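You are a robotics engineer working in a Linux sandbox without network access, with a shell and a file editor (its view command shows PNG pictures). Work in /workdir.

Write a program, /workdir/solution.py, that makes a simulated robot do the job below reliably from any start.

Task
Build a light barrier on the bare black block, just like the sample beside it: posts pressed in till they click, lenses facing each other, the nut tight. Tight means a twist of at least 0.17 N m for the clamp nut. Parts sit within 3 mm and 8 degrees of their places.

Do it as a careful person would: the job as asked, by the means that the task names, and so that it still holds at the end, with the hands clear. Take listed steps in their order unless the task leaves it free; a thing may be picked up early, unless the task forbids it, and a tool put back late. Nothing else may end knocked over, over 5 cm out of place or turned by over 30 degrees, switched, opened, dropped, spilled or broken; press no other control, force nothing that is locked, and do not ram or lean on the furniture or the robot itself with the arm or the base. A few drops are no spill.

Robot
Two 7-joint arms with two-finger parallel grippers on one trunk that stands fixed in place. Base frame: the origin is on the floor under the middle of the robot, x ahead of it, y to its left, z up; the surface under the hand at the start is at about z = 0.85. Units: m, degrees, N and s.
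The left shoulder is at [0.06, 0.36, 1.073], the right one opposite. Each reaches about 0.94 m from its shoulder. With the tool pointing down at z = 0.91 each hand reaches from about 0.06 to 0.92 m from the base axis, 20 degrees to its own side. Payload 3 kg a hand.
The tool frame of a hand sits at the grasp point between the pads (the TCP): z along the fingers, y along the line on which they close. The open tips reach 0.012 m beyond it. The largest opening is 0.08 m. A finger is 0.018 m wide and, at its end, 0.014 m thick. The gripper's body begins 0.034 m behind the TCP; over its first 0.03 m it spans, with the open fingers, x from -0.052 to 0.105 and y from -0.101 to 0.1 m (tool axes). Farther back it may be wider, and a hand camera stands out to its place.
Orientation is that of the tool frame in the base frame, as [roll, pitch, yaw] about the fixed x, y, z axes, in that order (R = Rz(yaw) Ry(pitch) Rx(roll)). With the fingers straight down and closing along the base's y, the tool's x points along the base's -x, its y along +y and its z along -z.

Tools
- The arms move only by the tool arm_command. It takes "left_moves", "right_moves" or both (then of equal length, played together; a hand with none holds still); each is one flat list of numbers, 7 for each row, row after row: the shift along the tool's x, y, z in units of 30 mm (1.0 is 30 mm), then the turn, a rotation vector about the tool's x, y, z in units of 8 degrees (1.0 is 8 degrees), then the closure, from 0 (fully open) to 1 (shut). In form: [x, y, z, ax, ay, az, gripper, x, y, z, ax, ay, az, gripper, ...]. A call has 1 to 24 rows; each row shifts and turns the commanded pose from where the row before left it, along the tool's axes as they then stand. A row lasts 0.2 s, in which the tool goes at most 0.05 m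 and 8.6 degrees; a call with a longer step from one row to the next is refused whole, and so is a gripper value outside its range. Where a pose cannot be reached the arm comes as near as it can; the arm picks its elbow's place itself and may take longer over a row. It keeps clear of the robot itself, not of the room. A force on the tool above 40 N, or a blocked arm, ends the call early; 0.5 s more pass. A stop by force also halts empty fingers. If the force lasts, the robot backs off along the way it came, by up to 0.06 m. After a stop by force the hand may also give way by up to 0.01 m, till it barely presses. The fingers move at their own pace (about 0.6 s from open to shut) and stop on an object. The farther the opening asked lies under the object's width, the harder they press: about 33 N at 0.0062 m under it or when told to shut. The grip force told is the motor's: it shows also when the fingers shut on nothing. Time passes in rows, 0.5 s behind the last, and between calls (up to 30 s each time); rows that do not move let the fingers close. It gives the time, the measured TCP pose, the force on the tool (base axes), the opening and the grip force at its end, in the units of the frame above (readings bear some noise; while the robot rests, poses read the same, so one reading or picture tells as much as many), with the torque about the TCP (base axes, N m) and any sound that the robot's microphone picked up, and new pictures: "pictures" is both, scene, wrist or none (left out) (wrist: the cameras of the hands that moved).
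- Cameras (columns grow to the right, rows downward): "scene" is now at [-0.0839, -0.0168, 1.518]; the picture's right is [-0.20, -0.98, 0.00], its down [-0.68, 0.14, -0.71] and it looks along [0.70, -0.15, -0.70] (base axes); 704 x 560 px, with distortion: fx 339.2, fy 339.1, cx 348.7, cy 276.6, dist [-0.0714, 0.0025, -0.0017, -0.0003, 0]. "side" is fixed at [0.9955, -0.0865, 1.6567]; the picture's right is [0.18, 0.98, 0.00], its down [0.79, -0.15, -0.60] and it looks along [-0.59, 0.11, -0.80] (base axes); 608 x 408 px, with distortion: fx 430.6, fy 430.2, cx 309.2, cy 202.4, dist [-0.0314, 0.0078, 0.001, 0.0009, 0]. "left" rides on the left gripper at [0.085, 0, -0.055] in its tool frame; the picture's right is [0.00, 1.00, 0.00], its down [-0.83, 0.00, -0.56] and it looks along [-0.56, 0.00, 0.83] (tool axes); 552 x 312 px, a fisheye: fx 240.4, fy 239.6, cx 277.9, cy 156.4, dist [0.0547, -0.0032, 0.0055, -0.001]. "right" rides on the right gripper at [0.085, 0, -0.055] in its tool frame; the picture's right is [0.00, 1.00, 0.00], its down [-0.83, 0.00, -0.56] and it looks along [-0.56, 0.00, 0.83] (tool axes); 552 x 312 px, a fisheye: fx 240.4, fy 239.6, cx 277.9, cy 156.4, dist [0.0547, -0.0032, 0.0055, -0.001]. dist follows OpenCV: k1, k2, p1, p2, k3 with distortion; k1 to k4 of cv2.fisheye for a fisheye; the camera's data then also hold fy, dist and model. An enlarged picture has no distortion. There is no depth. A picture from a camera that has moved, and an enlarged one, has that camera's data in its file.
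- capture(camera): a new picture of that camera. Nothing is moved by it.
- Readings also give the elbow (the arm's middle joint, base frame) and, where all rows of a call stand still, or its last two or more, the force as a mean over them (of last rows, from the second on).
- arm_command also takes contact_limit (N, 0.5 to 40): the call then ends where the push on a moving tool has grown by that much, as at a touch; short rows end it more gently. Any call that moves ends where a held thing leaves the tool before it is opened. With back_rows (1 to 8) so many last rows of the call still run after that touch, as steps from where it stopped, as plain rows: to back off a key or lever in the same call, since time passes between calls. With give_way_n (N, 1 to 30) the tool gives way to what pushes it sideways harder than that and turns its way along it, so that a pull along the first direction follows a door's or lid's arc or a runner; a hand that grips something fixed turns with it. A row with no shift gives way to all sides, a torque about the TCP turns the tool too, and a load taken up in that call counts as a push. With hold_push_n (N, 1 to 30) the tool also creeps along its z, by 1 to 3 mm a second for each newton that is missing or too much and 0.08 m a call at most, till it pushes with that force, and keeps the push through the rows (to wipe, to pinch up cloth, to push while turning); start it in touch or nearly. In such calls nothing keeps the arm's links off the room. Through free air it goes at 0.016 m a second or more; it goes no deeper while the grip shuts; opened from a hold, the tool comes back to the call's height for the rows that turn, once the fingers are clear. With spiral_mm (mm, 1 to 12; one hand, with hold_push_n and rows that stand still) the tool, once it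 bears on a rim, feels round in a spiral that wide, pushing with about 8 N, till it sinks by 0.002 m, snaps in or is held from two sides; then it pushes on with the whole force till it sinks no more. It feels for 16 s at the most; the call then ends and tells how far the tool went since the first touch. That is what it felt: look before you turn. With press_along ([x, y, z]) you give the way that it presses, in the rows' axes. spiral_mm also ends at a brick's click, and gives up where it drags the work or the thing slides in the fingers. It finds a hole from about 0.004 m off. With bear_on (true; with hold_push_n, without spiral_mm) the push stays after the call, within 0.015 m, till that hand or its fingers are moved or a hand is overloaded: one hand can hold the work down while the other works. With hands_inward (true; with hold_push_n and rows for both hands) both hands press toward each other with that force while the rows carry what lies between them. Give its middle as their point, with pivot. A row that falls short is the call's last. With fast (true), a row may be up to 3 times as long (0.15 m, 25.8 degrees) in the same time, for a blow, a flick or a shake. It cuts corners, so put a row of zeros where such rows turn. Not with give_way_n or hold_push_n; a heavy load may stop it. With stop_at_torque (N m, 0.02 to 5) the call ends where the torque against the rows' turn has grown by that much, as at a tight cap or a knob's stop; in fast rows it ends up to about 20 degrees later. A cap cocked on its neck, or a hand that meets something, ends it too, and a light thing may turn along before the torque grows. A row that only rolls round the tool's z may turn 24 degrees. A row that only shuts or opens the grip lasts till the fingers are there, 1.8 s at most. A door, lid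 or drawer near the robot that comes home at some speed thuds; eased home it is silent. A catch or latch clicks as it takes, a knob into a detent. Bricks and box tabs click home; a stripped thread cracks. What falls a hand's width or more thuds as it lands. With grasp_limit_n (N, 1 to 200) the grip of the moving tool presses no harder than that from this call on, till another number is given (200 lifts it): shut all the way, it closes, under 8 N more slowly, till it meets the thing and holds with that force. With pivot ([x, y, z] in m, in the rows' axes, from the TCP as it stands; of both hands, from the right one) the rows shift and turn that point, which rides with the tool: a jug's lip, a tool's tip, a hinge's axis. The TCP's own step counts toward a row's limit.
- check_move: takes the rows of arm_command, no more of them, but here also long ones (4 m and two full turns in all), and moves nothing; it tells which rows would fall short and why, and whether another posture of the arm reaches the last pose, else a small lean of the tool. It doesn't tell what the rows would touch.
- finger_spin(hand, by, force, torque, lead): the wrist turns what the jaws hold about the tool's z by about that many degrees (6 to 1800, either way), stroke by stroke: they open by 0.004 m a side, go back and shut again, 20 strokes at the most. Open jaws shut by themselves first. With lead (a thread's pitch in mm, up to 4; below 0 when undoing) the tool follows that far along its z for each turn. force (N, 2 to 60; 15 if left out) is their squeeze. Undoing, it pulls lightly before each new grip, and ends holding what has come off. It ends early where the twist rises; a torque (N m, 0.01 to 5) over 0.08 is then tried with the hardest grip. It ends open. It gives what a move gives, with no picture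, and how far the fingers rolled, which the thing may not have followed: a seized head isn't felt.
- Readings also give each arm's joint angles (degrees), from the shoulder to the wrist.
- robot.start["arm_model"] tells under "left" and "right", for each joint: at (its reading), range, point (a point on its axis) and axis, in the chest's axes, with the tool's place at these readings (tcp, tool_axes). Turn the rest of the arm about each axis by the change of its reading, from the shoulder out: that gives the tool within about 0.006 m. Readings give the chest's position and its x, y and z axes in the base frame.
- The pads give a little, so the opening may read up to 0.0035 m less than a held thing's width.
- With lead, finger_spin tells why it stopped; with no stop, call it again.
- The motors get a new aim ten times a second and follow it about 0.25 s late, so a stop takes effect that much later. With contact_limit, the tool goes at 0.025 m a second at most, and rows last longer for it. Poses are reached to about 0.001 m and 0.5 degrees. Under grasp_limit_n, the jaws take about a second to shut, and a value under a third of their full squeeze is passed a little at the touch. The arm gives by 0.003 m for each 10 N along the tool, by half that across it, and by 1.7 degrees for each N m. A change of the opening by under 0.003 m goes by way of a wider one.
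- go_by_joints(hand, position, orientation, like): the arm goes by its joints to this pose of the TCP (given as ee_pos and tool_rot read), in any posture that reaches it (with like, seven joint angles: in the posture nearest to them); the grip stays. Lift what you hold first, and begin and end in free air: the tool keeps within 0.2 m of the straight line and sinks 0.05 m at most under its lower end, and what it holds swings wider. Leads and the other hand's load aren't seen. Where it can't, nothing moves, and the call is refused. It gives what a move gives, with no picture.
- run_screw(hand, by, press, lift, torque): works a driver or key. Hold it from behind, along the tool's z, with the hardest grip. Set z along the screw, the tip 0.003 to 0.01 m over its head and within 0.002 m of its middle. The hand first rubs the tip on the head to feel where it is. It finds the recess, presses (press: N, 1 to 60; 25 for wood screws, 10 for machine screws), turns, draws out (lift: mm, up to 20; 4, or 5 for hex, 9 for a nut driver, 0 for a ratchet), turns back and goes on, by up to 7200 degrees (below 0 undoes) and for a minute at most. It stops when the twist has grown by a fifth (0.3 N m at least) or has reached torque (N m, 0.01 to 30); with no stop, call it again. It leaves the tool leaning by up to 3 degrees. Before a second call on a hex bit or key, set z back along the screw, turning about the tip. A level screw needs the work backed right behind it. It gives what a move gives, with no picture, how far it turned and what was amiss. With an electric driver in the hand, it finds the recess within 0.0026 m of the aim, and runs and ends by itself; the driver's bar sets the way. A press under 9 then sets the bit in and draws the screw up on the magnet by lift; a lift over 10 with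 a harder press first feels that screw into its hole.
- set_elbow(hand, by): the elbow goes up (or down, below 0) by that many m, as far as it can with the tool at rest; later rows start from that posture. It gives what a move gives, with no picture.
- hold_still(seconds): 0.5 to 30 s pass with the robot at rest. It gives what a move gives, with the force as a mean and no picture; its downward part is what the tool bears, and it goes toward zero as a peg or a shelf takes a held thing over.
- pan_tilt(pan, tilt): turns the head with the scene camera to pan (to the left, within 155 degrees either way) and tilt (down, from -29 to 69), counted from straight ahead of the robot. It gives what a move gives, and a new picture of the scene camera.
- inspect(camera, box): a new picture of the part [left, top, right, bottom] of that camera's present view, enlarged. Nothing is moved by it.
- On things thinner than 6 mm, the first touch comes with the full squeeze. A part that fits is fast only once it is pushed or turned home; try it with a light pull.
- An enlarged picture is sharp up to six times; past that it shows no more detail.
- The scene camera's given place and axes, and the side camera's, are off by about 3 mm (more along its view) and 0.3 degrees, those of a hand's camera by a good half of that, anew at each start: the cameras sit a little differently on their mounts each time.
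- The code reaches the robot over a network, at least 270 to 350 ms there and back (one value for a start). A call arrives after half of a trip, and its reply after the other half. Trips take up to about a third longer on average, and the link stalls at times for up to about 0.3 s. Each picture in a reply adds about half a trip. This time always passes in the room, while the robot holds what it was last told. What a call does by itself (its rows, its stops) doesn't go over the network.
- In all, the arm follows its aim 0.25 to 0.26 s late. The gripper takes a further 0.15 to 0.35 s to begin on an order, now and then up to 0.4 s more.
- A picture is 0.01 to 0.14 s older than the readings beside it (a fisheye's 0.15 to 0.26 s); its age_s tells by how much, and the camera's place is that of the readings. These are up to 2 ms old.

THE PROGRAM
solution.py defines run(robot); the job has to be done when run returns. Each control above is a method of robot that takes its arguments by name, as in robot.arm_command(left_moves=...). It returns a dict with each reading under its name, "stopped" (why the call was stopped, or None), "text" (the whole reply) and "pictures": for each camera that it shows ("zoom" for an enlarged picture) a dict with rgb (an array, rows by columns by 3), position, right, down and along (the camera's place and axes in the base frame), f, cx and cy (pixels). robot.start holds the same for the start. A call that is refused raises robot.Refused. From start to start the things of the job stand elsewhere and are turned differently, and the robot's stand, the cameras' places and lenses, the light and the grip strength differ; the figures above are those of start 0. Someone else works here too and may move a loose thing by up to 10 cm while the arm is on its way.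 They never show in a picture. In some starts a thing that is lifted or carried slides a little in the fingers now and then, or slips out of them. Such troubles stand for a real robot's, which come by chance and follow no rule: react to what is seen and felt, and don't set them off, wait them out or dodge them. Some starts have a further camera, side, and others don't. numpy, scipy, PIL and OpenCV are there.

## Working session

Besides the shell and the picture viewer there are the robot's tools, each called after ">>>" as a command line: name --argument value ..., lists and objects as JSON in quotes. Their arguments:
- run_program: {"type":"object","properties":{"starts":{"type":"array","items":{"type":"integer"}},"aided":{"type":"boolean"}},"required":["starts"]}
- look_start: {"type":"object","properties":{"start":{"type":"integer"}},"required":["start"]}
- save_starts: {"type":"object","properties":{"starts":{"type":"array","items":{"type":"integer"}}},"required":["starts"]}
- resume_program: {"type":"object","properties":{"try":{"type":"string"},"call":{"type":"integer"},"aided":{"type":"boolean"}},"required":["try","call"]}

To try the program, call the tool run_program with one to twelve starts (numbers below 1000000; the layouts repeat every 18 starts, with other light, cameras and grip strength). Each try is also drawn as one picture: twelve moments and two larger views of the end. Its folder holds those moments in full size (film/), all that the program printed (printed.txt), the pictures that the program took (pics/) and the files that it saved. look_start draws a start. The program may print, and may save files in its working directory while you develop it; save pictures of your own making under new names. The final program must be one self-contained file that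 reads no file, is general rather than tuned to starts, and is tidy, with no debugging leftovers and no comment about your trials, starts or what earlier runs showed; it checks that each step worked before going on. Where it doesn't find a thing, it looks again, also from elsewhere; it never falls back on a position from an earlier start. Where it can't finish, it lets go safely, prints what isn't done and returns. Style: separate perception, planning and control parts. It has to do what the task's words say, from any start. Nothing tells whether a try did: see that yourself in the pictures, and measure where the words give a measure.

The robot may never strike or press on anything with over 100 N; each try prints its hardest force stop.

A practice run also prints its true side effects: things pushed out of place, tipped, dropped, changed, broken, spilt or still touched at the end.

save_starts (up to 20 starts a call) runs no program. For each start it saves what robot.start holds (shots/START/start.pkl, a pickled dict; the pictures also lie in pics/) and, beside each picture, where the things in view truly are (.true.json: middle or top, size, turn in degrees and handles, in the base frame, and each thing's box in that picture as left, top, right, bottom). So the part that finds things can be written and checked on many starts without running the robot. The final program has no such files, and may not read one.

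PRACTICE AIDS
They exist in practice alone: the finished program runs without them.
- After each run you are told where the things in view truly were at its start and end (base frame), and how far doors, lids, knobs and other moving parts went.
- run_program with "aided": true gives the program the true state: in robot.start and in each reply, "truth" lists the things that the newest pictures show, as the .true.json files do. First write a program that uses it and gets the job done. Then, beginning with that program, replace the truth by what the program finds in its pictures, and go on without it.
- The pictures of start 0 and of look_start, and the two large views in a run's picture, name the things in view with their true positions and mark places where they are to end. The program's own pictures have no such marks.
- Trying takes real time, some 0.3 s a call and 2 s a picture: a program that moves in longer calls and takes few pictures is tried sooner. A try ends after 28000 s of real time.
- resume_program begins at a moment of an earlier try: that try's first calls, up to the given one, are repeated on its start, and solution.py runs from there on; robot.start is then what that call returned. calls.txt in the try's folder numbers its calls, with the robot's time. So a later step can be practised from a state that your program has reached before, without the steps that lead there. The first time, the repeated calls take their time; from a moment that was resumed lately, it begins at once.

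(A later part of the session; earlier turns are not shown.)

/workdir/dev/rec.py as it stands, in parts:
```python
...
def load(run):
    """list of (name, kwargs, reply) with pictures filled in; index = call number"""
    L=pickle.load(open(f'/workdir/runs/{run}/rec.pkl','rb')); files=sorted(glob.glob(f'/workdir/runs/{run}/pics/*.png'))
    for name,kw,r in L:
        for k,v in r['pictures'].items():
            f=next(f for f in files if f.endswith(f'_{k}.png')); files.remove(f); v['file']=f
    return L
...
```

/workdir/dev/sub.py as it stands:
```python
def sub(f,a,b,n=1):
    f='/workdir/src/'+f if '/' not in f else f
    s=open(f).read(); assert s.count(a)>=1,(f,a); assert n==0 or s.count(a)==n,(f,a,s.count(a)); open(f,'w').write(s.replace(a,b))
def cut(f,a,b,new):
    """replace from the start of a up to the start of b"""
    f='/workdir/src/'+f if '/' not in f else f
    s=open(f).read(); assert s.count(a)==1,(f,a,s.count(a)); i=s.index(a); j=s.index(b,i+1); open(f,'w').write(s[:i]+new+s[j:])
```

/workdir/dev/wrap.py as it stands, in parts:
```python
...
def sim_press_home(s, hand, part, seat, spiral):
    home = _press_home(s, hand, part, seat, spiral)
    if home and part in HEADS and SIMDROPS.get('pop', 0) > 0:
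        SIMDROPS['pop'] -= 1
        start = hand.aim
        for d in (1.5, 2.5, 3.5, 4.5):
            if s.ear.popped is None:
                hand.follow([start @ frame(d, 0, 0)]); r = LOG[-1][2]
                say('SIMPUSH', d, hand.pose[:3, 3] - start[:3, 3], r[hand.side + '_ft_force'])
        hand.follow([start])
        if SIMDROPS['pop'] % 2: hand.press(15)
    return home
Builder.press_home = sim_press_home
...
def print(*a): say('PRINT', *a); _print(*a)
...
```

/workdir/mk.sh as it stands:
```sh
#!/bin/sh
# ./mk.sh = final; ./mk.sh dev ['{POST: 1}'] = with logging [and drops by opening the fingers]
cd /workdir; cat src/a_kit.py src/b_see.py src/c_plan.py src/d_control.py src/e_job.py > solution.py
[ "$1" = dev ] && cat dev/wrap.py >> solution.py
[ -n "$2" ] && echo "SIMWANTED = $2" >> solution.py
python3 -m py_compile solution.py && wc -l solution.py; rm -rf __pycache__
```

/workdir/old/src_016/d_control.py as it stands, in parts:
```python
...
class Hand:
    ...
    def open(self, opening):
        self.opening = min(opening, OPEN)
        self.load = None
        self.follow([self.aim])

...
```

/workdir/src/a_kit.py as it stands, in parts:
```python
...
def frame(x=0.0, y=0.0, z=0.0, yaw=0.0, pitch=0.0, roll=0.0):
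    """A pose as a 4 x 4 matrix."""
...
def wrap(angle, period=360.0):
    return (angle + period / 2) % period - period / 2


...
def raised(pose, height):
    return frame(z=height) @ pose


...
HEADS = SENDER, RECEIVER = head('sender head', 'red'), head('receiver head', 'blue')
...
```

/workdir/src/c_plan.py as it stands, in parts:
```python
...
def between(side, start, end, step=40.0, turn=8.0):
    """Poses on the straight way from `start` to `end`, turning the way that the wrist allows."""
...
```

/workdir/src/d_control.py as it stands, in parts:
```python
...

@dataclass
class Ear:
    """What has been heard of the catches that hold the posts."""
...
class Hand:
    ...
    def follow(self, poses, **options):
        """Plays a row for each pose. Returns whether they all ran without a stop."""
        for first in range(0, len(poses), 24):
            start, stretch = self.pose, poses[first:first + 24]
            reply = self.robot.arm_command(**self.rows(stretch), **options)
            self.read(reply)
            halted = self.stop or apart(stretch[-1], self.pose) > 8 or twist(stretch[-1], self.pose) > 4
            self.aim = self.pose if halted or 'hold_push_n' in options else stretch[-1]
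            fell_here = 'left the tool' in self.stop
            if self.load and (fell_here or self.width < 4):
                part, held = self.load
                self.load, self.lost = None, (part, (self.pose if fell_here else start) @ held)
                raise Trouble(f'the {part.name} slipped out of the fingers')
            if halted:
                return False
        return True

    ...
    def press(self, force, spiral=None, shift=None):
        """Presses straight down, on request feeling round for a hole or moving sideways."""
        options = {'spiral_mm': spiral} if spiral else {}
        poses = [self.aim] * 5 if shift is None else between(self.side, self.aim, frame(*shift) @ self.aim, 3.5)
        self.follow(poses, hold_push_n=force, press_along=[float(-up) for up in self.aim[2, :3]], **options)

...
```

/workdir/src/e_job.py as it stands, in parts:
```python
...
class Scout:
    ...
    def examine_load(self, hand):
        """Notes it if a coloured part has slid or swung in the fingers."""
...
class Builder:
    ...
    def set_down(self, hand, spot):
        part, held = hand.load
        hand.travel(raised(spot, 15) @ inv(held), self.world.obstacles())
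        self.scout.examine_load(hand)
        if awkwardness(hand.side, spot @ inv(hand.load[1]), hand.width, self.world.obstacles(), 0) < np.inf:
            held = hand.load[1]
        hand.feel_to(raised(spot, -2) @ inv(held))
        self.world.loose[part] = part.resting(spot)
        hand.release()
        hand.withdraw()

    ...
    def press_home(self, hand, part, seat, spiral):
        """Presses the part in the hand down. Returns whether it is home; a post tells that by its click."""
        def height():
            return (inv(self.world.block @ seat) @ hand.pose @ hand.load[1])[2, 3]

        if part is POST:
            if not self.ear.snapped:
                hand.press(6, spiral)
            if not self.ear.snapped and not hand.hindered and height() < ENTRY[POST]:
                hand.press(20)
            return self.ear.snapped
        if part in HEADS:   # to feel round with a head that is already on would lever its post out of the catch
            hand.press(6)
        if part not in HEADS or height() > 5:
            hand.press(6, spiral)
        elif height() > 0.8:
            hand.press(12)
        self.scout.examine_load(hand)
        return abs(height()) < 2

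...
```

```bash
cd /workdir; for s in 4 15 8 142; do echo "== $s"; sed -n '/plan_step sender/,$p' runs/033_start$s/log.txt | grep -E "press|SIMPUSH|heard|secure|TROUBLE|examine_part|settle|contact_limit" | sed 's/stopped in row/row/; s/the commanded pose.*\[/[/' | cut -c1-190; done
```

```text
== 4
 202.0 #112 press (6,) snap False z 82.0
 203.8 #113 press (12,) snap False z 80.1
 205.3 #115 SIMPUSH 1.5 [-0.1  0.2  0. ] [-1.1, -2.2, 10.6]
 206.3 #116 SIMPUSH 2.5 [-0.2  0.3  0. ] [0.5, -3.4, 11.2]
 207.3 #117 SIMPUSH 3.5 [-0.4  0.3  0. ] [3.0, -1.5, 11.3]
 208.3 #118 SIMPUSH 4.5 [-0.4  0.5 -0.1] [2.4, -3.8, 13.0]
 211.1 #120 press (15,) snap False z 80.0
 224.3 #127 examine_part red face 0 tilt 1 err [-0.5  0.4 -0.4] 0.3
 233.0 #131 examine_part blue face 0 tilt 0 err [0.5 0.3 0. ] 1.0
 258.7 #149 press (6,) snap False z 82.1
 260.5 #150 press (12,) snap False z 80.0
 262.0 #152 SIMPUSH 1.5 [-0.1  0.1  0. ] [-1.6, -3.0, 11.8]
 263.0 #153 SIMPUSH 2.5 [-0.3  0.2  0. ] [0.8, -5.0, 11.2]
 264.0 #154 SIMPUSH 3.5 [-0.7  0.6  0.1] [3.0, -4.6, 11.2]
 265.0 #155 SIMPUSH 4.5 [-0.8  0.8  0.1] [2.2, -6.0, 11.3]
 284.0 #164 examine_part blue face 0 tilt 0 err [ 0.3 -0.3  0.2] 1.1
== 15
 232.8 #127 press (6,) snap False z 87.9
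 236.8 #128 press (6, 2) snap False z 80.9
 238.5 #130 SIMPUSH 1.5 [-0.4  0.5  0.2] [0.7, -1.3, 1.1]
 239.6 #131 SIMPUSH 2.5 [-0.4  0.5  0.2] [2.2, -2.5, 0.2]
 240.7 #132 SIMPUSH 3.5 [-0.6  0.5  0.2] [4.2, -2.6, 0.3]
 241.7 #133 SIMPUSH 4.5 [-0.7  0.6  0.2] [5.7, -3.9, 0.0]
 244.8 #135 press (15,) snap False z 81.0
 265.9 #144 examine_part red face 0 tilt 0 err [ 0.3 -0.3 -0.1] 0.0
 275.4 #148 examine_part blue face 0 tilt 0 err [ 0.3 -0.7  0. ] -0.2
 310.2 #170 press (6,) snap False z 86.3
 315.4 #171 press (6, 2) snap False z 80.3
 317.1 #173 SIMPUSH 1.5 [0.2 0.  0. ] [-1.7, 2.1, 2.4]
 318.2 #174 SIMPUSH 2.5 [ 0.2 -0.2 -0.1] [-1.4, 4.5, 3.8]
 319.3 #175 SIMPUSH 3.5 [ 0.3 -0.1 -0.1] [-2.8, 2.8, 5.7]
 320.4 #176 SIMPUSH 4.5 [ 0.5 -0.2 -0.1] [-4.7, 4.0, 5.9]
 334.1 #184 examine_part blue face 0 tilt 0 err [-0.2 -0.5 -0.3] -0.2
== 8
 247.1 #131 examine_part red face 0 tilt 0 err [-0.4 -0.6  0. ] 0.7
 276.0 #153 settle left [ 0.5 -0.4 -0.8] 0.0
 277.8 #154 press (6,) snap False z 80.3
 279.4 #156 SIMPUSH 1.5 [ 0.3 -0.4  0. ] [-1.4, 0.2, 2.1]
 280.4 #157 SIMPUSH 2.5 [ 0.3 -0.5  0. ] [-2.1, 1.5, 2.8]
 281.4 #158 SIMPUSH 3.5 [ 0.5 -0.6 -0.1] [-3.8, 3.1, 4.0]
 282.5 #159 SIMPUSH 4.5 [ 0.5 -0.8 -0.1] [-3.4, 5.4, 3.8]
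 285.3 #161 press (15,) snap False z 80.2
 313.4 #173 examine_part red face 0 tilt 0 err [ 0.5 -0.6 -0. ] 1.3
 333.4 #180 examine_part blue face 0 tilt 0 err [0.3 0.3 0. ] 0.1
 362.1 #202 settle left [ 0.8 -0.8 -0.5] 0.4
 364.0 #203 press (6,) snap False z 88.7
 369.1 #204 press (6, 2) snap False z 80.4
 370.7 #206 SIMPUSH 1.5 [-0.3  0.2  1.1] [-0.3, -1.9, -0.6]
 371.7 #207 SIMPUSH 2.5 [-0.6  0.3  1.2] [3.0, -3.5, -0.2]
 372.7 #208 SIMPUSH 3.5 [-0.7  0.3  1.3] [2.4, -3.9, -1.3]
 373.7 #209     {}  ['heard: pop']
 373.7 #209 SIMPUSH 4.5 [-2.6  3.7  1.3] [0.0, -0.2, -0.7]
 374.8 #210     {}  ['heard: snap']
 384.9 #217 examine_part blue face 0 tilt 0 err [0.  0.3 0.3] 0.1
== 142
 231.3 #131 press (6,) snap False z 81.8
 233.1 #132 press (12,) snap False z 80.2
 234.6 #134 SIMPUSH 1.5 [ 0.  -0.1  0. ] [3.7, 1.9, 8.6]
 235.7 #135 SIMPUSH 2.5 [-0.1 -0.1  0. ] [3.0, 0.4, 11.5]
 236.8 #136 SIMPUSH 3.5 [-0.5 -0.4  0. ] [4.9, 1.5, 11.3]
 237.8 #137 SIMPUSH 4.5 [-0.6 -0.5 -0.2] [8.0, 3.8, 9.6]
 240.6 #139 press (15,) snap False z 80.1
 251.7 #146 examine_part red face 0 tilt 1 err [ 0.  -0.2  0.2] -0.8
 261.3 #150 examine_part blue face 0 tilt 0 err [-0.7 -0.6  0. ] 0.4
 300.8 #169 examine_part blue face 0 tilt 0 err [-0.3  0.1  0. ] -0.7
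 334.0 #192 press (6,) snap False z 82.5
 335.8 #193 press (12,) snap False z 80.0
 337.4 #195 SIMPUSH 1.5 [-0.1 -0.2  0. ] [0.2, 0.1, 9.1]
 338.4 #196 SIMPUSH 2.5 [-0.4 -0.3  0. ] [2.9, 1.4, 9.2]
 339.5 #197 SIMPUSH 3.5 [-1.  -0.6 -0.2] [4.8, 4.0, 8.2]
 340.5 #198 SIMPUSH 4.5 [-1.1 -0.7 -0.2] [6.2, 3.7, 8.9]
 359.6 #208 examine_part blue face 0 tilt 0 err [ 0.3 -0.4 -0. ] -0.5
```

```bash
cd /workdir/dev && for a in "033_start4 109 124" "033_start8 151 166" "033_start8 202 214"; do echo "=== $a"; python3 rec.py $a | grep -v inspect | sed "s/'press_along': \[[^]]*\]//; s/\"[a-z]* joints allow[^\"]*\"//" | cut -c1-330; done
```

```text
=== 033_start4 109 124
110 1 {} 199.2 [0.6135, 0.0864, 0.9645] [-179.9, -0.1, 136.3] [-0.1, -1.0, -0.9] 0.0153 [42.6, 34.7, -4.7, 84.4, 3.1, 61.1, 80.9] []
111 1 {} 200.2 [0.6145, 0.0851, 0.9645] [-179.9, -0.1, 136.3] [-0.2, -1.0, 0.1] 0.0153 [42.4, 34.8, -4.7, 84.4, 3.2, 61.1, 80.8] []
112 5 {'hold_push_n': 6, } 202.0 [0.6146, 0.0853, 0.955] [-179.9, -0.1, 136.3] [0.1, 0.3, 0.4] 0.0153 [42.4, 35.4, -4.7, 84.7, 3.2, 60.1, 80.7] []
113 5 {'hold_push_n': 12, } 203.8 [0.6148, 0.0853, 0.9531] [179.8, -0.1, 136.3] [-3.7, 0.3, 11.7] 0.0153 [42.3, 35.5, -4.6, 85.0, 3.2, 59.5, 80.7] []
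115 1 {} 205.3 [0.6147, 0.0855, 0.9531] [179.8, 0.0, 136.3] [-1.1, -2.2, 10.6] 0.0153 [42.4, 35.5, -4.6, 85.0, 3.2, 59.5, 80.8] []
116 1 {} 206.3 [0.6146, 0.0856, 0.9531] [179.8, 0.1, 136.2] [0.5, -3.4, 11.2] 0.0153 [42.5, 35.5, -4.7, 85.0, 3.1, 59.4, 80.9] []
117 1 {} 207.3 [0.6144, 0.0856, 0.9531] [179.7, 0.2, 136.1] [3.0, -1.5, 11.3] 0.0153 [42.5, 35.3, -4.7, 85.3, 3.0, 59.2, 81.0] []
118 1 {} 208.3 [0.6144, 0.0858, 0.953] [179.8, 0.2, 136.1] [2.4, -3.8, 13.0] 0.0153 [42.6, 35.4, -4.7, 85.1, 3.0, 59.3, 81.1] []
119 1 {} 209.3 [0.6147, 0.0857, 0.9531] [179.8, -0.1, 136.3] [-2.2, -0.3, 11.7] 0.0153 [42.4, 35.5, -4.6, 85.0, 3.2, 59.5, 80.7] []
120 5 {'hold_push_n': 15, } 211.1 [0.6148, 0.0857, 0.953] [179.8, -0.1, 136.3] [-3.0, -1.2, 14.9] 0.0153 [42.3, 35.5, -4.6, 84.9, 3.2, 59.5, 80.7] []
121 1 {} 212.9 [0.6149, 0.0856, 0.953] [179.8, -0.1, 136.3] [0.2, -0.3, -0.2] 0.0274 [42.4, 35.4, -4.6, 85.1, 3.2, 59.5, 80.7] []
122 3 {} 214.3 [0.6145, 0.0844, 0.9787] [179.8, -0.1, 136.2] [-0.1, 1.0, -0.4] 0.0274 [42.3, 33.7, -4.7, 84.1, 3.0, 62.2, 80.8] []
123 16 {} 218.5 [0.6142, 0.0855, 1.0555] [180.0, -0.4, -103.4] [0.1, 0.0, 0.9] 0.0274 [28.2, 31.7, 14.5, 76.7, -8.2, 72.9, -33.5] []
124 1 {} 220.3 [0.6141, 0.0857, 1.0556] [-180.0, -0.4, -103.6] [-0.8, 0.1, 0.8] 0.0798 [28.2, 31.7, 14.5, 76.7, -8.2, 72.9, -33.4] []
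=== 033_start8 151 166
151 1 {} 274.0 [0.5367, 0.2114, 0.9648] [180.0, -0.1, -56.7] [0.3, 0.5, -0.7] 0.0153 [32.5, 44.7, 26.2, 71.8, -19.7, 67.8, -63.8] []
152 1 {} 275.0 [0.5358, 0.2102, 0.9653] [180.0, -0.1, -56.8] [0.3, 0.3, 0.6] 0.0153 [32.3, 44.4, 26.3, 72.4, -19.6, 67.6, -63.7] []
153 1 {} 276.0 [0.5367, 0.2102, 0.9639] [180.0, 0.0, -56.8] [1.0, -0.4, 0.8] 0.0153 [32.4, 44.6, 26.2, 72.2, -19.7, 67.6, -63.8] []
154 5 {'hold_push_n': 6, } 277.8 [0.5365, 0.2106, 0.9535] [-179.9, 0.0, -56.8] [-0.4, -0.9, 2.3] 0.0153 [32.4, 45.2, 26.0, 72.9, -19.9, 66.3, -63.6] []
156 1 {} 279.4 [0.5368, 0.2102, 0.9535] [180.0, 0.1, -56.7] [-1.4, 0.2, 2.1] 0.0153 [32.3, 45.2, 26.1, 72.9, -19.8, 66.3, -63.7] []
157 1 {} 280.4 [0.5368, 0.2101, 0.9535] [180.0, 0.1, -56.7] [-2.1, 1.5, 2.8] 0.0153 [32.2, 45.1, 26.1, 72.9, -19.8, 66.3, -63.8] []
158 1 {} 281.4 [0.537, 0.21, 0.9534] [180.0, 0.2, -56.7] [-3.8, 3.1, 4.0] 0.0153 [32.1, 45.1, 26.1, 73.0, -19.7, 66.1, -63.8] []
159 1 {} 282.5 [0.537, 0.2098, 0.9534] [-179.8, 0.3, -56.7] [-3.4, 5.4, 3.8] 0.0153 [32.0, 45.0, 26.2, 73.3, -19.7, 65.9, -63.9] []
160 1 {} 283.5 [0.5369, 0.2102, 0.9534] [-179.9, 0.0, -56.8] [-1.5, -0.6, 4.9] 0.0153 [32.3, 45.1, 26.0, 72.9, -19.9, 66.3, -63.7] []
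161 5 {'hold_push_n': 15, } 285.3 [0.5369, 0.2103, 0.9534] [-179.8, 0.0, -56.8] [-3.2, -3.5, 16.0] 0.0153 [32.3, 45.1, 26.0, 72.9, -19.9, 66.1, -63.6] []
162 1 {} 287.9 [0.5369, 0.2102, 0.9534] [-179.8, 0.0, -56.8] [-0.6, 0.1, 0.7] 0.027 [32.3, 45.0, 26.0, 73.2, -19.9, 66.0, -63.6] []
163 3 {} 289.3 [0.536, 0.2104, 0.9791] [-179.8, 0.1, -56.8] [0.2, 0.6, 0.5] 0.027 [32.3, 43.6, 26.5, 71.7, -19.2, 68.8, -63.9] []
164 18 {} 293.8 [0.3613, -0.4307, 1.1513] [-179.9, -0.1, 179.9] [0.0, 1.0, 0.2] 0.027 [-11.9, -46.2, -0.9, 147.3, -0.8, 79.0, -12.3] []
165 go_by_joints {'hand': 'left', 'position': [0.63, 0.15, 1.08], 'orientation': [180.0, 1.2722218725854067e-14, 180.0], 'like': [20.224859431168078, 10.0, 0.0, 100.0, 0.0, 70.0, 20.224859431168085]}
166 8 {} 299.3 [0.5369, 0.2102, 1.0553] [179.9, 0.3, 119.7] [0.1, 0.9, 0.9] 0.0797 [21.4, -7.3, -3.9, 129.5, -0.4, 57.4, -42.5] []
=== 033_start8 202 214
202 1 {} 362.1 [0.583, 0.1395, 0.9678] [179.6, -22.8, 123.4] [0.6, 0.6, 0.2] 0.0149 [20.7, 21.0, 6.5, 103.6, -14.1, 76.0, -23.6] []
203 5 {'hold_push_n': 6, } 364.0 [0.5828, 0.1399, 0.9655] [179.6, -23.0, 123.4] [-2.1, 1.0, 5.7] 0.0149 [20.7, 21.2, 6.5, 103.6, -14.2, 75.9, -23.5] []
204 5 {'hold_push_n': 6, , 'spiral_mm': 2} 369.1 [0.5817, 0.1412, 0.9572] [179.7, -22.3, 122.8] [-0.2, -0.5, 1.2] 0.0149 [20.4, 21.1, 6.6, 105.1, -14.2, 73.9, -23.8] [, 'the left tool went since the first touch: [-0.0011, 0.001, -0.0079]', 'stopped in row 5 (left hand): it sank and bears again, or is held from two sides; the com
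206 1 {} 370.7 [0.5814, 0.1414, 0.9583] [179.7, -22.2, 122.8] [-0.3, -1.9, -0.6] 0.0149 [20.4, 20.9, 6.6, 105.1, -14.1, 73.9, -24.0] []
207 1 {} 371.7 [0.5811, 0.1415, 0.9584] [179.6, -22.1, 122.8] [3.0, -3.5, -0.2] 0.0149 [20.4, 20.8, 6.6, 105.4, -14.1, 73.7, -23.9] []
208 1 {} 372.7 [0.581, 0.1415, 0.9585] [179.6, -22.0, 122.8] [2.4, -3.9, -1.3] 0.0149 [20.4, 20.7, 6.6, 105.4, -14.1, 73.6, -23.9] []
209 1 {} 373.7 [0.5791, 0.1449, 0.9585] [179.7, -22.3, 122.9] [0.0, -0.2, -0.7] 0.0149 [20.2, 20.4, 6.6, 106.0, -14.2, 73.7, -24.0] [, 'heard: pop']
210 1 {} 374.8 [0.5816, 0.141, 0.9577] [179.7, -22.4, 122.8] [-1.8, 2.2, 4.1] 0.0149 [20.5, 21.3, 6.6, 104.8, -14.2, 74.2, -23.8] [, 'heard: snap']
211 1 {} 376.2 [0.5818, 0.1411, 0.9564] [179.7, -22.4, 122.8] [1.3, -0.3, 0.3] 0.027 [20.5, 21.2, 6.6, 105.0, -14.2, 73.9, -23.8] []
212 3 {} 377.6 [0.5812, 0.1407, 0.9919] [179.7, -22.3, 122.8] [-0.4, 0.7, 0.5] 0.027 [20.4, 18.7, 6.9, 103.2, -13.7, 78.0, -24.7] []
213 3 {} 379.2 [0.5796, 0.1432, 1.0538] [179.8, -0.3, 122.7] [0.7, 0.5, -0.5] 0.027 [15.5, 3.6, 7.4, 116.7, -0.9, 59.9, -34.0] []
214 1 {} 380.8 [0.5795, 0.1433, 1.0541] [179.8, -0.3, 122.7] [0.6, -0.7, 0.3] 0.0799 [15.5, 3.6, 7.3, 116.6, -0.9, 59.9, -34.0] []
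```

```bash
cd /workdir && python3 - <<'E'
import pickle,glob,re,numpy as np
for f in sorted(glob.glob('runs/033*/rec.pkl')+glob.glob('runs/024*/rec.pkl')+glob.glob('runs/022_start[01]/rec.pkl')):
    L=pickle.load(open(f,'rb'))
    A=[(i,n,kw,r) for i,(n,kw,r) in enumerate(L) if n=='arm_command']
    for j,(i,n,kw,r) in enumerate(A):
        if 'hold_push_n' in kw and 'spiral_mm' not in kw:
            s=next(k[:-6] for k in kw if k.endswith('_moves'))
            out=[]
            for (i2,n2,kw2,r2) in A[j:j+9]:
                if s+'_moves' not in kw2: break
                rows=np.array(kw2[s+'_moves']).reshape(-1,7)
                if i2>i and 'hold_push_n' in kw2: out=None; break
                out.append(f"{rows[:,2].sum()*30:.0f}/{rows[-1,6]:.1f}:{r2[s+'_ee_pos'][2]*1e3-r[s+'_ee_pos'][2]*1e3:.1f},F{r2[s+'_ft_force'][2]:.0f}")
                if abs(rows[:,2].sum())>1: break
            if out: print(f.split('/')[1],i,kw['hold_push_n'],' '.join(out), [l[:150] for l in r['text'].split('\n') if not l.startswith(('t:','left','right','chest','head pan'))])
E
python3 - <<'E'
import pickle
L=pickle.load(open('/workdir/runs/033_start4/rec.pkl','rb'))
for i in (120,121,122): print(L[i][1]); print(L[i][2]['text'])
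E
```

```text
022_start0 429 20 0/1.0:0.0,F-1 -17/1.0:24.1,F-0 3/1.0:18.6,F-1 11/1.0:8.7,F1 3/1.0:4.6,F-0 -1/1.0:4.3,F-2 1/1.0:5.1,F0 1/1.0:5.1,F1 0/1.0:4.2,F-0 ['stops so far: 1, the hardest at 40 N']
024_start0 227 4 0/1.0:0.0,F4 -35/1.0:33.3,F-1 []
024_start13 232 4 0/1.0:0.0,F3 -35/1.0:33.5,F-0 []
024_start5 220 4 -0/1.0:0.0,F5 -35/1.0:33.0,F0 []
024_start8 249 4 -0/1.0:0.0,F3 -35/1.0:32.2,F0 []
033_start142 139 15 0/1.0:0.0,F16 0/0.7:-0.1,F-1 -35/0.7:26.7,F0 []
033_start142 193 12 0/1.0:0.0,F11 0/1.0:0.0,F9 0/1.0:0.0,F9 0/1.0:-0.2,F8 0/1.0:-0.2,F9 0/1.0:-0.2,F11 0/0.7:-0.2,F0 -35/0.7:30.3,F0 []
033_start15 135 15 0/1.0:0.0,F15 0/0.7:-0.1,F-0 -35/0.7:25.7,F0 []
033_start4 120 15 0/1.0:0.0,F15 0/0.7:0.0,F-0 -35/0.7:25.7,F-0 []
033_start4 150 12 0/1.0:0.0,F12 0/1.0:0.0,F12 0/1.0:0.0,F11 0/1.0:0.1,F11 0/1.0:0.1,F11 0/1.0:0.1,F11 0/0.7:0.1,F1 -35/0.7:27.9,F0 []
033_start8 161 15 0/1.0:0.0,F16 0/0.7:0.0,F1 -35/0.7:25.7,F0 []
{'right_moves': [-0.0, 0.0, -0.0, 0.0, 0.0, -0.0, 1.0, -0.0, 0.0, -0.0, 0.0, 0.0, -0.0, 1.0, -0.0, 0.0, -0.0, 0.0, 0.0, -0.0, 1.0, -0.0, 0.0, -0.0, 0.0, 0.0, -0.0, 1.0, -0.0, 0.0, -0.0, 0.0, 0.0, -0.0, 1.0], 'hold_push_n': 15, 'press_along': [-0.0017453283658983088, -0.00349064609865885, 0.9999923845803574]}
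t: 211.1
left_ee_pos: [0.3607, 0.4309, 1.1511]
left_tool_rot: [-180.0, -0.1, 179.8]
left_ft_force: [-0.1, 0.8, -0.7]
left_mean force: [0.24, 0.07, -0.11]
left_wrist_torque: [0.02, 0.01, 0.04]
left_grip_width: 0.08
left_grasp_force: 0.1
left_joint angles: [29.0, -55.1, -30.1, 145.9, -24.3, 85.7, 12.5]
left_elbow: [-0.1139, 0.5025, 1.3123]
right_ee_pos: [0.6148, 0.0857, 0.953]
right_tool_rot: [179.8, -0.1, 136.3]
right_ft_force: [-3.0, -1.2, 14.9]
right_mean force: [-3.41, -0.97, 14.39]
right_wrist_torque: [-0.04, 0.06, 0.04]
right_grip_width: 0.0153
right_grasp_force: 24.4
right_joint angles: [42.3, 35.5, -4.6, 84.9, 3.2, 59.5, 80.7]
right_elbow: [0.2504, -0.1958, 1.2821]
right joints allow a turn about the tool's z of: [40.0, -310.0]
chest position: [-0.0006, 0.0001, 1.0729]
chest axes: [[1.0, 0.0, 0.0004], [0.0, 1.0, 0.0001], [-0.0004, -0.0001, 1.0]]
head pan, tilt: [0.0, 48.9]
{'right_moves': [0.0, 0.0, 0.0, 0.0, 0.0, -0.0, 0.65875]}
t: 212.9
left_ee_pos: [0.3611, 0.431, 1.1509]
left_tool_rot: [-180.0, -0.1, 179.8]
left_ft_force: [-0.4, -0.1, 0.4]
left_mean force: [0.04, -0.06, 0.02]
left_wrist_torque: [0.0, 0.01, -0.01]
left_grip_width: 0.08
left_grasp_force: 0.0
left_joint angles: [29.0, -55.1, -30.1, 145.9, -24.4, 85.7, 12.5]
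left_elbow: [-0.1139, 0.5025, 1.3123]
right_ee_pos: [0.6149, 0.0856, 0.953]
right_tool_rot: [179.8, -0.1, 136.3]
right_ft_force: [0.2, -0.3, -0.2]
right_mean force: [-0.1, 0.1, 0.02]
right_wrist_torque: [0.0, -0.01, -0.01]
right_grip_width: 0.0274
right_grasp_force: 0.0
right_joint angles: [42.4, 35.4, -4.6, 85.1, 3.2, 59.5, 80.7]
right_elbow: [0.2486, -0.1958, 1.2824]
right joints allow a turn about the tool's z of: [40.0, -310.0]
chest position: [-0.0002, 0.0002, 1.0729]
chest axes: [[1.0, 0.0, 0.0], [0.0, 1.0, 0.0], [0.0, 0.0, 1.0]]
head pan, tilt: [0.0, 48.9]
{'right_moves': [0.00068, 0.0, -0.38889, 0.0, 0.0, -0.0, 0.65875, 0.00068, 0.0, -0.38889, -0.0, 0.0, -0.0, 0.65875, 0.00068, 0.0, -0.38889, -0.0, 0.0, -0.0, 0.65875]}
t: 214.3
left_ee_pos: [0.3612, 0.431, 1.1509]
left_tool_rot: [-180.0, -0.1, 179.8]
left_ft_force: [0.4, 0.3, -0.4]
left_wrist_torque: [-0.02, -0.01, -0.02]
left_grip_width: 0.08
left_grasp_force: 0.1
left_joint angles: [29.0, -55.1, -30.1, 145.9, -24.3, 85.7, 12.5]
left_elbow: [-0.1139, 0.5025, 1.3123]
right_ee_pos: [0.6145, 0.0844, 0.9787]
right_tool_rot: [179.8, -0.1, 136.2]
right_ft_force: [-0.1, 1.0, -0.4]
right_wrist_torque: [0.0, 0.0, -0.02]
right_grip_width: 0.0274
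right_grasp_force: 0.0
right_joint angles: [42.3, 33.7, -4.7, 84.1, 3.0, 62.2, 80.8]
right_elbow: [0.2423, -0.1983, 1.2908]
right joints allow a turn about the tool's z of: [40.0, -310.0]
chest position: [-0.0001, 0.0003, 1.0729]
chest axes: [[1.0, 0.0, -0.0001], [0.0, 1.0, -0.0001], [0.0001, 0.0001, 1.0]]
head pan, tilt: [0.0, 48.9]
```

```bash
cd /workdir/dev && python3 - <<'E'
from sub import *
sub('d_control.py',"""            self.aim = self.pose if halted or 'hold_push_n' in options else stretch[-1]
""","""            self.aim = self.pose if halted else stretch[-1]
            if 'hold_push_n' in options and not self.stop:
                self.aim = raised(self.pose, -PUSH_DEPTH * max(reply[f'{self.side}_ft_force'][2], 0))
""")
sub('d_control.py',"""@dataclass
class Ear:""","""PUSH_DEPTH = 0.6    # how far a push of one newton leaves the commanded pose below the tool


@dataclass
class Ear:""")
sub('d_control.py',"""        poses = [self.aim] * 5 if shift is None else between(self.side, self.aim, frame(*shift) @ self.aim, 3.5)
""","""        poses = [self.aim] * 10 if shift is None else between(self.side, self.aim, frame(*shift) @ self.aim, 3.5)
""")
cut('e_job.py',"        if part in HEADS:   # to feel","        self.scout.examine_load(hand)\n        return abs","""        if part in HEADS:   # to feel round with a head that is already on could lever its post out of the catch
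            hand.press(10)
        if part not in HEADS or height() > 2:
            hand.press(6, spiral)
""")
cut('/workdir/dev/wrap.py',"        start = hand.aim\n        for d in","    return home","""        for d in (2, 3, 4, 4, 6, 6):
            if s.ear.popped is None:
                hand.follow([raised(hand.pose, 1)]); hand.press(3, d)
""")
E
cd /workdir; sed -n '/def follow/,/def travel/p;/def press/,/def roll/p' src/d_control.py; ./mk.sh dev "{'skip': (AMPLIFIER, STRAP, NUT), 'pop': 2}"
```

```text
    def follow(self, poses, **options):
        """Plays a row for each pose. Returns whether they all ran without a stop."""
        for first in range(0, len(poses), 24):
            start, stretch = self.pose, poses[first:first + 24]
            reply = self.robot.arm_command(**self.rows(stretch), **options)
            self.read(reply)
            halted = self.stop or apart(stretch[-1], self.pose) > 8 or twist(stretch[-1], self.pose) > 4
            self.aim = self.pose if halted else stretch[-1]
            if 'hold_push_n' in options and not self.stop:
                self.aim = raised(self.pose, -PUSH_DEPTH * max(reply[f'{self.side}_ft_force'][2], 0))
            fell_here = 'left the tool' in self.stop
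            if self.load and (fell_here or self.width < 4):
                part, held = self.load
                self.load, self.lost = None, (part, (self.pose if fell_here else start) @ held)
                raise Trouble(f'the {part.name} slipped out of the fingers')
            if halted:
                return False
        return True

    def travel(self, goal, obstacles):
    def press(self, force, spiral=None, shift=None):
        """Presses straight down, on request feeling round for a hole or moving sideways."""
        options = {'spiral_mm': spiral} if spiral else {}
        poses = [self.aim] * 10 if shift is None else between(self.side, self.aim, frame(*shift) @ self.aim, 3.5)
        self.follow(poses, hold_push_n=force, press_along=[float(-up) for up in self.aim[2, :3]], **options)

    def roll(self, angle, step, **options):
2597 solution.py
```

```bash
cd /workdir/dev && python3 - <<'E'
from sub import *
sub('d_control.py',"""        poses = [self.aim] * 10 if shift is None else between(self.side, self.aim, frame(*shift) @ self.aim, 3.5)
""","""        still = [self.aim] * (5 if spiral else 10)
        poses = still if shift is None else between(self.side, self.aim, frame(*shift) @ self.aim, 3.5)
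""")
E
cd /workdir; ./mk.sh dev "{'skip': (AMPLIFIER, STRAP, NUT), 'pop': 2}"
```

```text
2598 solution.py
```

>>> run_program --starts '[4,15,8,142,3,11]' --aided true

```text
start 4: the program ran to its end; ended at 407 s after 206 calls; force stops 0; side effects: none; picture: runs/034_start4/film.png
truly, at the start (base frame, m): barrier block middle [0.629, 0.042, 0.884], turned -43.0 degrees; sender head middle [0.669, -0.109, 0.86], turned 103.0 degrees; receiver head middle [0.633, -0.071, 0.86], turned -102.0 degrees; fibre amplifier middle [0.554, -0.023, 0.859], turned -58.0 degrees; clamp strap middle [0.777, -0.146, 0.854], turned 134.0 degrees; acrylic post middle [0.761, -0.062, 0.888], turned -45.0 degrees; acrylic post middle [0.795, -0.096, 0.888], turned -45.0 degrees; clamp nut middle [0.492, -0.037, 0.857], turned -17.0 degrees; controller power switch middle [0.77, 0.346, 0.973], turned to 18.0 degrees (shut -18.0, open 18.0); zero button middle [0.838, 0.273, 0.959], slid to -0.0 (shut 0.0, open 0.003); gate cable plug middle [0.724, 0.279, 0.878], turned -45.0 degrees; bulb test button middle [0.884, 0.227, 0.959], slid to -0.0 (shut 0.0, open 0.003); seat cable plug middle [0.771, 0.231, 0.878], turned -45.0 degrees; holder cable plug middle [0.819, 0.183, 0.878], turned -45.0 degrees; sample barrier middle [0.477, 0.125, 0.9], turned -38.0 degrees
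truly, at the end (base frame, m): barrier block middle [0.686, 0.007, 0.884], turned -45.0 degrees; sender head middle [0.676, 0.048, 0.94], turned -46.0 degrees; receiver head middle [0.727, -0.004, 0.94], turned 135.0 degrees; fibre amplifier middle [0.554, -0.023, 0.859], turned -58.0 degrees; clamp strap middle [0.777, -0.146, 0.854], turned 134.0 degrees; acrylic post middle [0.673, 0.051, 0.909], turned -45.0 degrees; acrylic post middle [0.73, -0.006, 0.909], turned -45.0 degrees; clamp nut middle [0.492, -0.037, 0.857], turned -17.0 degrees; sample barrier middle [0.477, 0.125, 0.9], turned -38.0 degrees
truly, parts that move: controller power switch turns from -18 (shut) to 18 (open) degrees: 18 at the start, 18 to 18 on the way, 18 at the end; zero button slides from 0 (shut) to 3 (open) mm: -0 at the start, -0 to -0 on the way, -0 at the end; bulb test button slides from 0 (shut) to 3 (open) mm: -0 at the start, -0 to -0 on the way, -0 at the end; sprung fixture plate slides from 0 (shut) to 4 (open) mm: -0 at the start, -0 to -0 on the way, -0 at the end
Not done: mounting the amplifier, clamp strap, clamp nut; tightening the nut.
t 406.6 calls 206

start 15: the program ran to its end; ended at 552 s after 268 calls; force stops 0; side effects: none; picture: runs/034_start15/film.png
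truly, at the start (base frame, m): barrier block middle [0.51, 0.142, 0.884], turned -38.0 degrees; sender head middle [0.359, 0.062, 0.86], turned 125.0 degrees; receiver head middle [0.591, 0.031, 0.86], turned -168.0 degrees; fibre amplifier middle [0.38, 0.003, 0.859], turned 108.0 degrees; clamp strap middle [0.426, 0.078, 0.854], turned -9.0 degrees; acrylic post middle [0.474, 0.025, 0.888], turned -37.0 degrees; acrylic post middle [0.513, -0.004, 0.888], turned -37.0 degrees; clamp nut middle [0.453, -0.053, 0.857], turned 74.0 degrees; controller power switch middle [0.629, 0.417, 0.973], turned to 18.0 degrees (shut -18.0, open 18.0); zero button middle [0.696, 0.343, 0.959], slid to -0.0 (shut 0.0, open 0.003); gate cable plug middle [0.582, 0.349, 0.878], turned -45.0 degrees; seat cable plug middle [0.63, 0.301, 0.878], turned -45.0 degrees; bulb test button middle [0.742, 0.297, 0.959], slid to -0.0 (shut 0.0, open 0.003); holder cable plug middle [0.678, 0.254, 0.878], turned -45.0 degrees; sample barrier middle [0.341, 0.221, 0.9], turned -57.0 degrees; post holder middle [0.493, 0.01, 0.86], turned -37.0 degrees
truly, at the end (base frame, m): barrier block middle [0.509, 0.143, 0.884], turned -37.0 degrees; sender head middle [0.493, 0.182, 0.94], turned -37.0 degrees; receiver head middle [0.552, 0.138, 0.94], turned 144.0 degrees; fibre amplifier middle [0.38, 0.003, 0.859], turned 108.0 degrees; clamp strap middle [0.426, 0.078, 0.854], turned -9.0 degrees; acrylic post middle [0.49, 0.184, 0.909], turned -37.0 degrees; acrylic post middle [0.554, 0.136, 0.909], turned -37.0 degrees; clamp nut middle [0.453, -0.053, 0.857], turned 74.0 degrees; controller power switch middle [0.629, 0.417, 0.973], turned to 18.0 degrees (shut -18.0, open 18.0);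 sample barrier middle [0.341, 0.221, 0.9], turned -57.0 degrees; gate cable plug middle [0.582, 0.349, 0.878], turned -45.0 degrees; zero button middle [0.696, 0.343, 0.959], slid to -0.0 (shut 0.0, open 0.003); seat cable plug middle [0.63, 0.301, 0.878], turned -45.0 degrees; bulb test button middle [0.742, 0.297, 0.959], slid to -0.0 (shut 0.0, open 0.003)
truly, parts that move: controller power switch turns from -18 (shut) to 18 (open) degrees: 18 at the start, 18 to 18 on the way, 18 at the end; zero button slides from 0 (shut) to 3 (open) mm: -0 at the start, -0 to -0 on the way, -0 at the end; bulb test button slides from 0 (shut) to 3 (open) mm: -0 at the start, -0 to -0 on the way, -0 at the end
Not done: mounting the amplifier, clamp strap, clamp nut; tightening the nut.
t 552.0 calls 268

start 8: the program ran to its end; ended at 418 s after 203 calls; force stops 0; side effects: none; picture: runs/034_start8/film.png
truly, at the start (base frame, m): barrier block middle [0.54, 0.165, 0.884], turned -57.0 degrees; sender head middle [0.384, 0.101, 0.86], turned 102.0 degrees; receiver head middle [0.416, 0.133, 0.86], turned -172.0 degrees; fibre amplifier middle [0.497, -0.006, 0.859], turned 94.0 degrees; clamp strap middle [0.658, -0.027, 0.854], turned -140.0 degrees; acrylic post middle [0.61, 0.067, 0.888], turned -50.0 degrees; acrylic post middle [0.641, 0.03, 0.888], turned -50.0 degrees; clamp nut middle [0.455, 0.099, 0.857], turned -164.0 degrees; post holder middle [0.626, 0.048, 0.86], turned -50.0 degrees; sample barrier middle [0.344, 0.218, 0.9], turned -36.0 degrees; controller power switch middle [0.664, 0.452, 0.973], turned to 18.0 degrees (shut -18.0, open 18.0); gate cable plug middle [0.618, 0.384, 0.878], turned -45.0 degrees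; zero button middle [0.732, 0.378, 0.959], slid to -0.0 (shut 0.0, open 0.003); seat cable plug middle [0.665, 0.337, 0.878], turned -45.0 degrees; bulb test button middle [0.778, 0.332, 0.959], slid to -0.0 (shut 0.0, open 0.003); holder cable plug middle [0.713, 0.289, 0.878], turned -45.0 degrees
truly, at the end (base frame, m): barrier block middle [0.541, 0.164, 0.884], turned -58.0 degrees; sender head middle [0.54, 0.207, 0.94], turned -57.0 degrees; receiver head middle [0.578, 0.145, 0.94], turned 122.0 degrees; fibre amplifier middle [0.497, -0.006, 0.859], turned 94.0 degrees; clamp strap middle [0.658, -0.027, 0.854], turned -140.0 degrees; acrylic post middle [0.581, 0.142, 0.909], turned -58.0 degrees; acrylic post middle [0.538, 0.21, 0.909], turned -57.0 degrees; clamp nut middle [0.455, 0.099, 0.857], turned -164.0 degrees; sample barrier middle [0.344, 0.218, 0.9], turned -36.0 degrees; controller power switch middle [0.664, 0.452, 0.973], turned to 18.0 degrees (shut -18.0, open 18.0); gate cable plug middle [0.618, 0.384, 0.878], turned -45.0 degrees; seat cable plug middle [0.665, 0.337, 0.878], turned -45.0 degrees; zero button middle [0.732, 0.378, 0.959], slid to -0.0 (shut 0.0, open 0.003)
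truly, parts that move: controller power switch turns from -18 (shut) to 18 (open) degrees: 18 at the start, 18 to 18 on the way, 18 at the end; zero button slides from 0 (shut) to 3 (open) mm: -0 at the start, -0 to -0 on the way, -0 at the end; bulb test button slides from 0 (shut) to 3 (open) mm: -0 at the start, -0 to -0 on the way, -0 at the end
Not done: mounting the amplifier, clamp strap, clamp nut; tightening the nut.
t 418.0 calls 203

start 142: the program ran to its end; ended at 352 s after 189 calls; force stops 0; side effects: none; picture: runs/034_start142/film.png
truly, at the start (base frame, m): barrier block middle [0.563, -0.03, 0.884], turned -146.0 degrees; sender head middle [0.443, -0.083, 0.86], turned 180.0 degrees; receiver head middle [0.552, -0.16, 0.86], turned -110.0 degrees; fibre amplifier middle [0.436, -0.012, 0.859], turned 141.0 degrees; clamp strap middle [0.596, -0.242, 0.854], turned 120.0 degrees; acrylic post middle [0.7, -0.064, 0.888], turned -52.0 degrees; acrylic post middle [0.73, -0.102, 0.888], turned -52.0 degrees; clamp nut middle [0.631, -0.15, 0.857], turned -18.0 degrees; controller power switch middle [0.735, 0.311, 0.973], turned to 18.0 degrees (shut -18.0, open 18.0); zero button middle [0.803, 0.237, 0.959], slid to -0.0 (shut 0.0, open 0.003); gate cable plug middle [0.688, 0.243, 0.878], turned -45.0 degrees; seat cable plug middle [0.736, 0.195, 0.878], turned -45.0 degrees; sample barrier middle [0.459, 0.104, 0.9], turned -58.0 degrees; bulb test button middle [0.849, 0.191, 0.959], slid to -0.0 (shut 0.0, open 0.003); holder cable plug middle [0.784, 0.147, 0.878], turned -45.0 degrees; post holder middle [0.715, -0.083, 0.86], turned -52.0 degrees
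truly, at the end (base frame, m): barrier block middle [0.563, -0.032, 0.884], turned -145.0 degrees; sender head middle [0.606, -0.03, 0.94], turned -145.0 degrees; receiver head middle [0.546, -0.071, 0.94], turned 34.0 degrees; fibre amplifier middle [0.436, -0.012, 0.859], turned 141.0 degrees; clamp strap middle [0.596, -0.242, 0.854], turned 120.0 degrees; acrylic post middle [0.543, -0.073, 0.909], turned 34.0 degrees; acrylic post middle [0.609, -0.028, 0.909], turned 35.0 degrees; clamp nut middle [0.631, -0.15, 0.857], turned -18.0 degrees; controller power switch middle [0.735, 0.311, 0.973], turned to 18.0 degrees (shut -18.0, open 18.0); sample barrier middle [0.459, 0.104, 0.9], turned -58.0 degrees
truly, parts that move: controller power switch turns from -18 (shut) to 18 (open) degrees: 18 at the start, 18 to 18 on the way, 18 at the end; zero button slides from 0 (shut) to 3 (open) mm: -0 at the start, -0 to -0 on the way, -0 at the end; bulb test button slides from 0 (shut) to 3 (open) mm: -0 at the start, -0 to -0 on the way, -0 at the end
Not done: mounting the amplifier, clamp strap, clamp nut; tightening the nut.
t 351.6 calls 189

start 3: the program ran to its end; ended at 395 s after 188 calls; force stops 0; side effects: none; picture: runs/034_start3/film.png
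truly, at the start (base frame, m): barrier block middle [0.565, 0.08, 0.884], turned 149.0 degrees; sender head middle [0.731, -0.115, 0.86], turned -90.0 degrees; receiver head middle [0.667, -0.194, 0.86], turned 42.0 degrees; fibre amplifier middle [0.562, -0.153, 0.859], turned 110.0 degrees; clamp strap middle [0.395, 0.031, 0.854], turned 17.0 degrees; acrylic post middle [0.601, -0.043, 0.888], turned -46.0 degrees; acrylic post middle [0.634, -0.077, 0.888], turned -46.0 degrees; clamp nut middle [0.514, -0.014, 0.857], turned -82.0 degrees; controller power switch middle [0.699, 0.346, 0.973], turned to 18.0 degrees (shut -18.0, open 18.0); zero button middle [0.767, 0.273, 0.959], slid to -0.0 (shut 0.0, open 0.003); gate cable plug middle [0.653, 0.279, 0.878], turned -45.0 degrees; bulb test button middle [0.813, 0.227, 0.959], slid to -0.0 (shut 0.0, open 0.003); seat cable plug middle [0.701, 0.231, 0.878], turned -45.0 degrees; holder cable plug middle [0.748, 0.183, 0.878], turned -45.0 degrees; sample barrier middle [0.461, 0.205, 0.9], turned -53.0 degrees; post holder middle [0.617, -0.06, 0.86], turned -46.0 degrees
truly, at the end (base frame, m): barrier block middle [0.566, 0.08, 0.884], turned 150.0 degrees; sender head middle [0.587, 0.043, 0.94], turned 150.0 degrees; receiver head middle [0.523, 0.078, 0.94], turned -29.0 degrees; fibre amplifier middle [0.562, -0.153, 0.859], turned 110.0 degrees; clamp strap middle [0.395, 0.031, 0.854], turned 17.0 degrees; acrylic post middle [0.521, 0.08, 0.909], turned -29.0 degrees; acrylic post middle [0.59, 0.041, 0.909], turned -30.0 degrees; clamp nut middle [0.514, -0.014, 0.857], turned -82.0 degrees; sample barrier middle [0.461, 0.205, 0.9], turned -53.0 degrees; controller power switch middle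 [0.699, 0.346, 0.973], turned to 18.0 degrees (shut -18.0, open 18.0); gate cable plug middle [0.653, 0.279, 0.878], turned -45.0 degrees
truly, parts that move: controller power switch turns from -18 (shut) to 18 (open) degrees: 18 at the start, 18 to 18 on the way, 18 at the end; zero button slides from 0 (shut) to 3 (open) mm: -0 at the start, -0 to -0 on the way, -0 at the end; bulb test button slides from 0 (shut) to 3 (open) mm: -0 at the start, -0 to -0 on the way, -0 at the end; sprung fixture plate slides from 0 (shut) to 4 (open) mm: -0 at the start, -0 to -0 on the way, -0 at the end
Not done: mounting the amplifier, clamp strap, clamp nut; tightening the nut.
t 394.5 calls 188

start 11: the program ran to its end; ended at 518 s after 301 calls; force stops 0; side effects: none; picture: runs/034_start11/film.png
truly, at the start (base frame, m): barrier block middle [0.534, 0.114, 0.884], turned 139.0 degrees; sender head middle [0.601, 0.025, 0.86], turned 69.0 degrees; receiver head middle [0.504, -0.159, 0.86], turned -92.0 degrees; fibre amplifier middle [0.385, 0.073, 0.859], turned 153.0 degrees; clamp strap middle [0.282, 0.067, 0.854], turned -24.0 degrees; acrylic post middle [0.622, -0.063, 0.888], turned -50.0 degrees; acrylic post middle [0.653, -0.1, 0.888], turned -50.0 degrees; clamp nut middle [0.526, -0.041, 0.857], turned -52.0 degrees; controller power switch middle [0.664, 0.381, 0.973], turned to 18.0 degrees (shut -18.0, open 18.0); zero button middle [0.732, 0.308, 0.959], slid to -0.0 (shut 0.0, open 0.003); bulb test button middle [0.778, 0.262, 0.959], slid to -0.0 (shut 0.0, open 0.003); gate cable plug middle [0.618, 0.314, 0.878], turned -45.0 degrees; seat cable plug middle [0.665, 0.266, 0.878], turned -45.0 degrees; holder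 cable plug middle [0.713, 0.218, 0.878], turned -45.0 degrees; sample barrier middle [0.42, 0.239, 0.9], turned -35.0 degrees; post holder middle [0.637, -0.081, 0.86], turned -50.0 degrees
truly, at the end (base frame, m): barrier block middle [0.533, 0.111, 0.884], turned 136.0 degrees; sender head middle [0.64, 0.011, 0.86], turned 120.0 degrees; receiver head middle [0.504, -0.159, 0.86], turned -92.0 degrees; fibre amplifier middle [0.385, 0.073, 0.859], turned 153.0 degrees; clamp strap middle [0.282, 0.067, 0.854], turned -24.0 degrees; acrylic post middle [0.524, 0.087, 0.888], turned 136.0 degrees; acrylic post middle [0.489, 0.122, 0.909], turned -44.0 degrees; clamp nut middle [0.526, -0.041, 0.857], turned -52.0 degrees; sample barrier middle [0.42, 0.239, 0.9], turned -35.0 degrees; controller power switch middle [0.664, 0.381, 0.973], turned to 18.0 degrees (shut -18.0, open 18.0); gate cable plug middle [0.618, 0.314, 0.878], turned -45.0 degrees; zero button middle [0.732, 0.308, 0.959], slid to -0.0 (shut 0.0, open 0.003); seat cable plug middle [0.665, 0.266, 0.878], turned -45.0 degrees
truly, parts that move: controller power switch turns from -18 (shut) to 18 (open) degrees: 18 at the start, 18 to 18 on the way, 18 at the end; zero button slides from 0 (shut) to 3 (open) mm: -0 at the start, -0 to -0 on the way, -0 at the end; bulb test button slides from 0 (shut) to 3 (open) mm: -0 at the start, -0 to -0 on the way, -0 at the end
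Trying again: the post holder is not where it was.
Trying again: the sender head does not go into its seat.
Trying again: a post does not click in again.
Trying again: a post does not click in again.
Trying again: a post does not click in again.
Trying again: a post does not click in again.
Trying again: a post does not click in again.
Trying again: a post does not click in again.
Trying again: a post does not click in again.
Trying again: a post does not click in again.
Giving up: a post does not click in again.
Not done: mounting the amplifier, clamp strap, clamp nut, sender head, receiver head; tightening the nut; pressing in a post that has come loose.
t 517.4 calls 301
```

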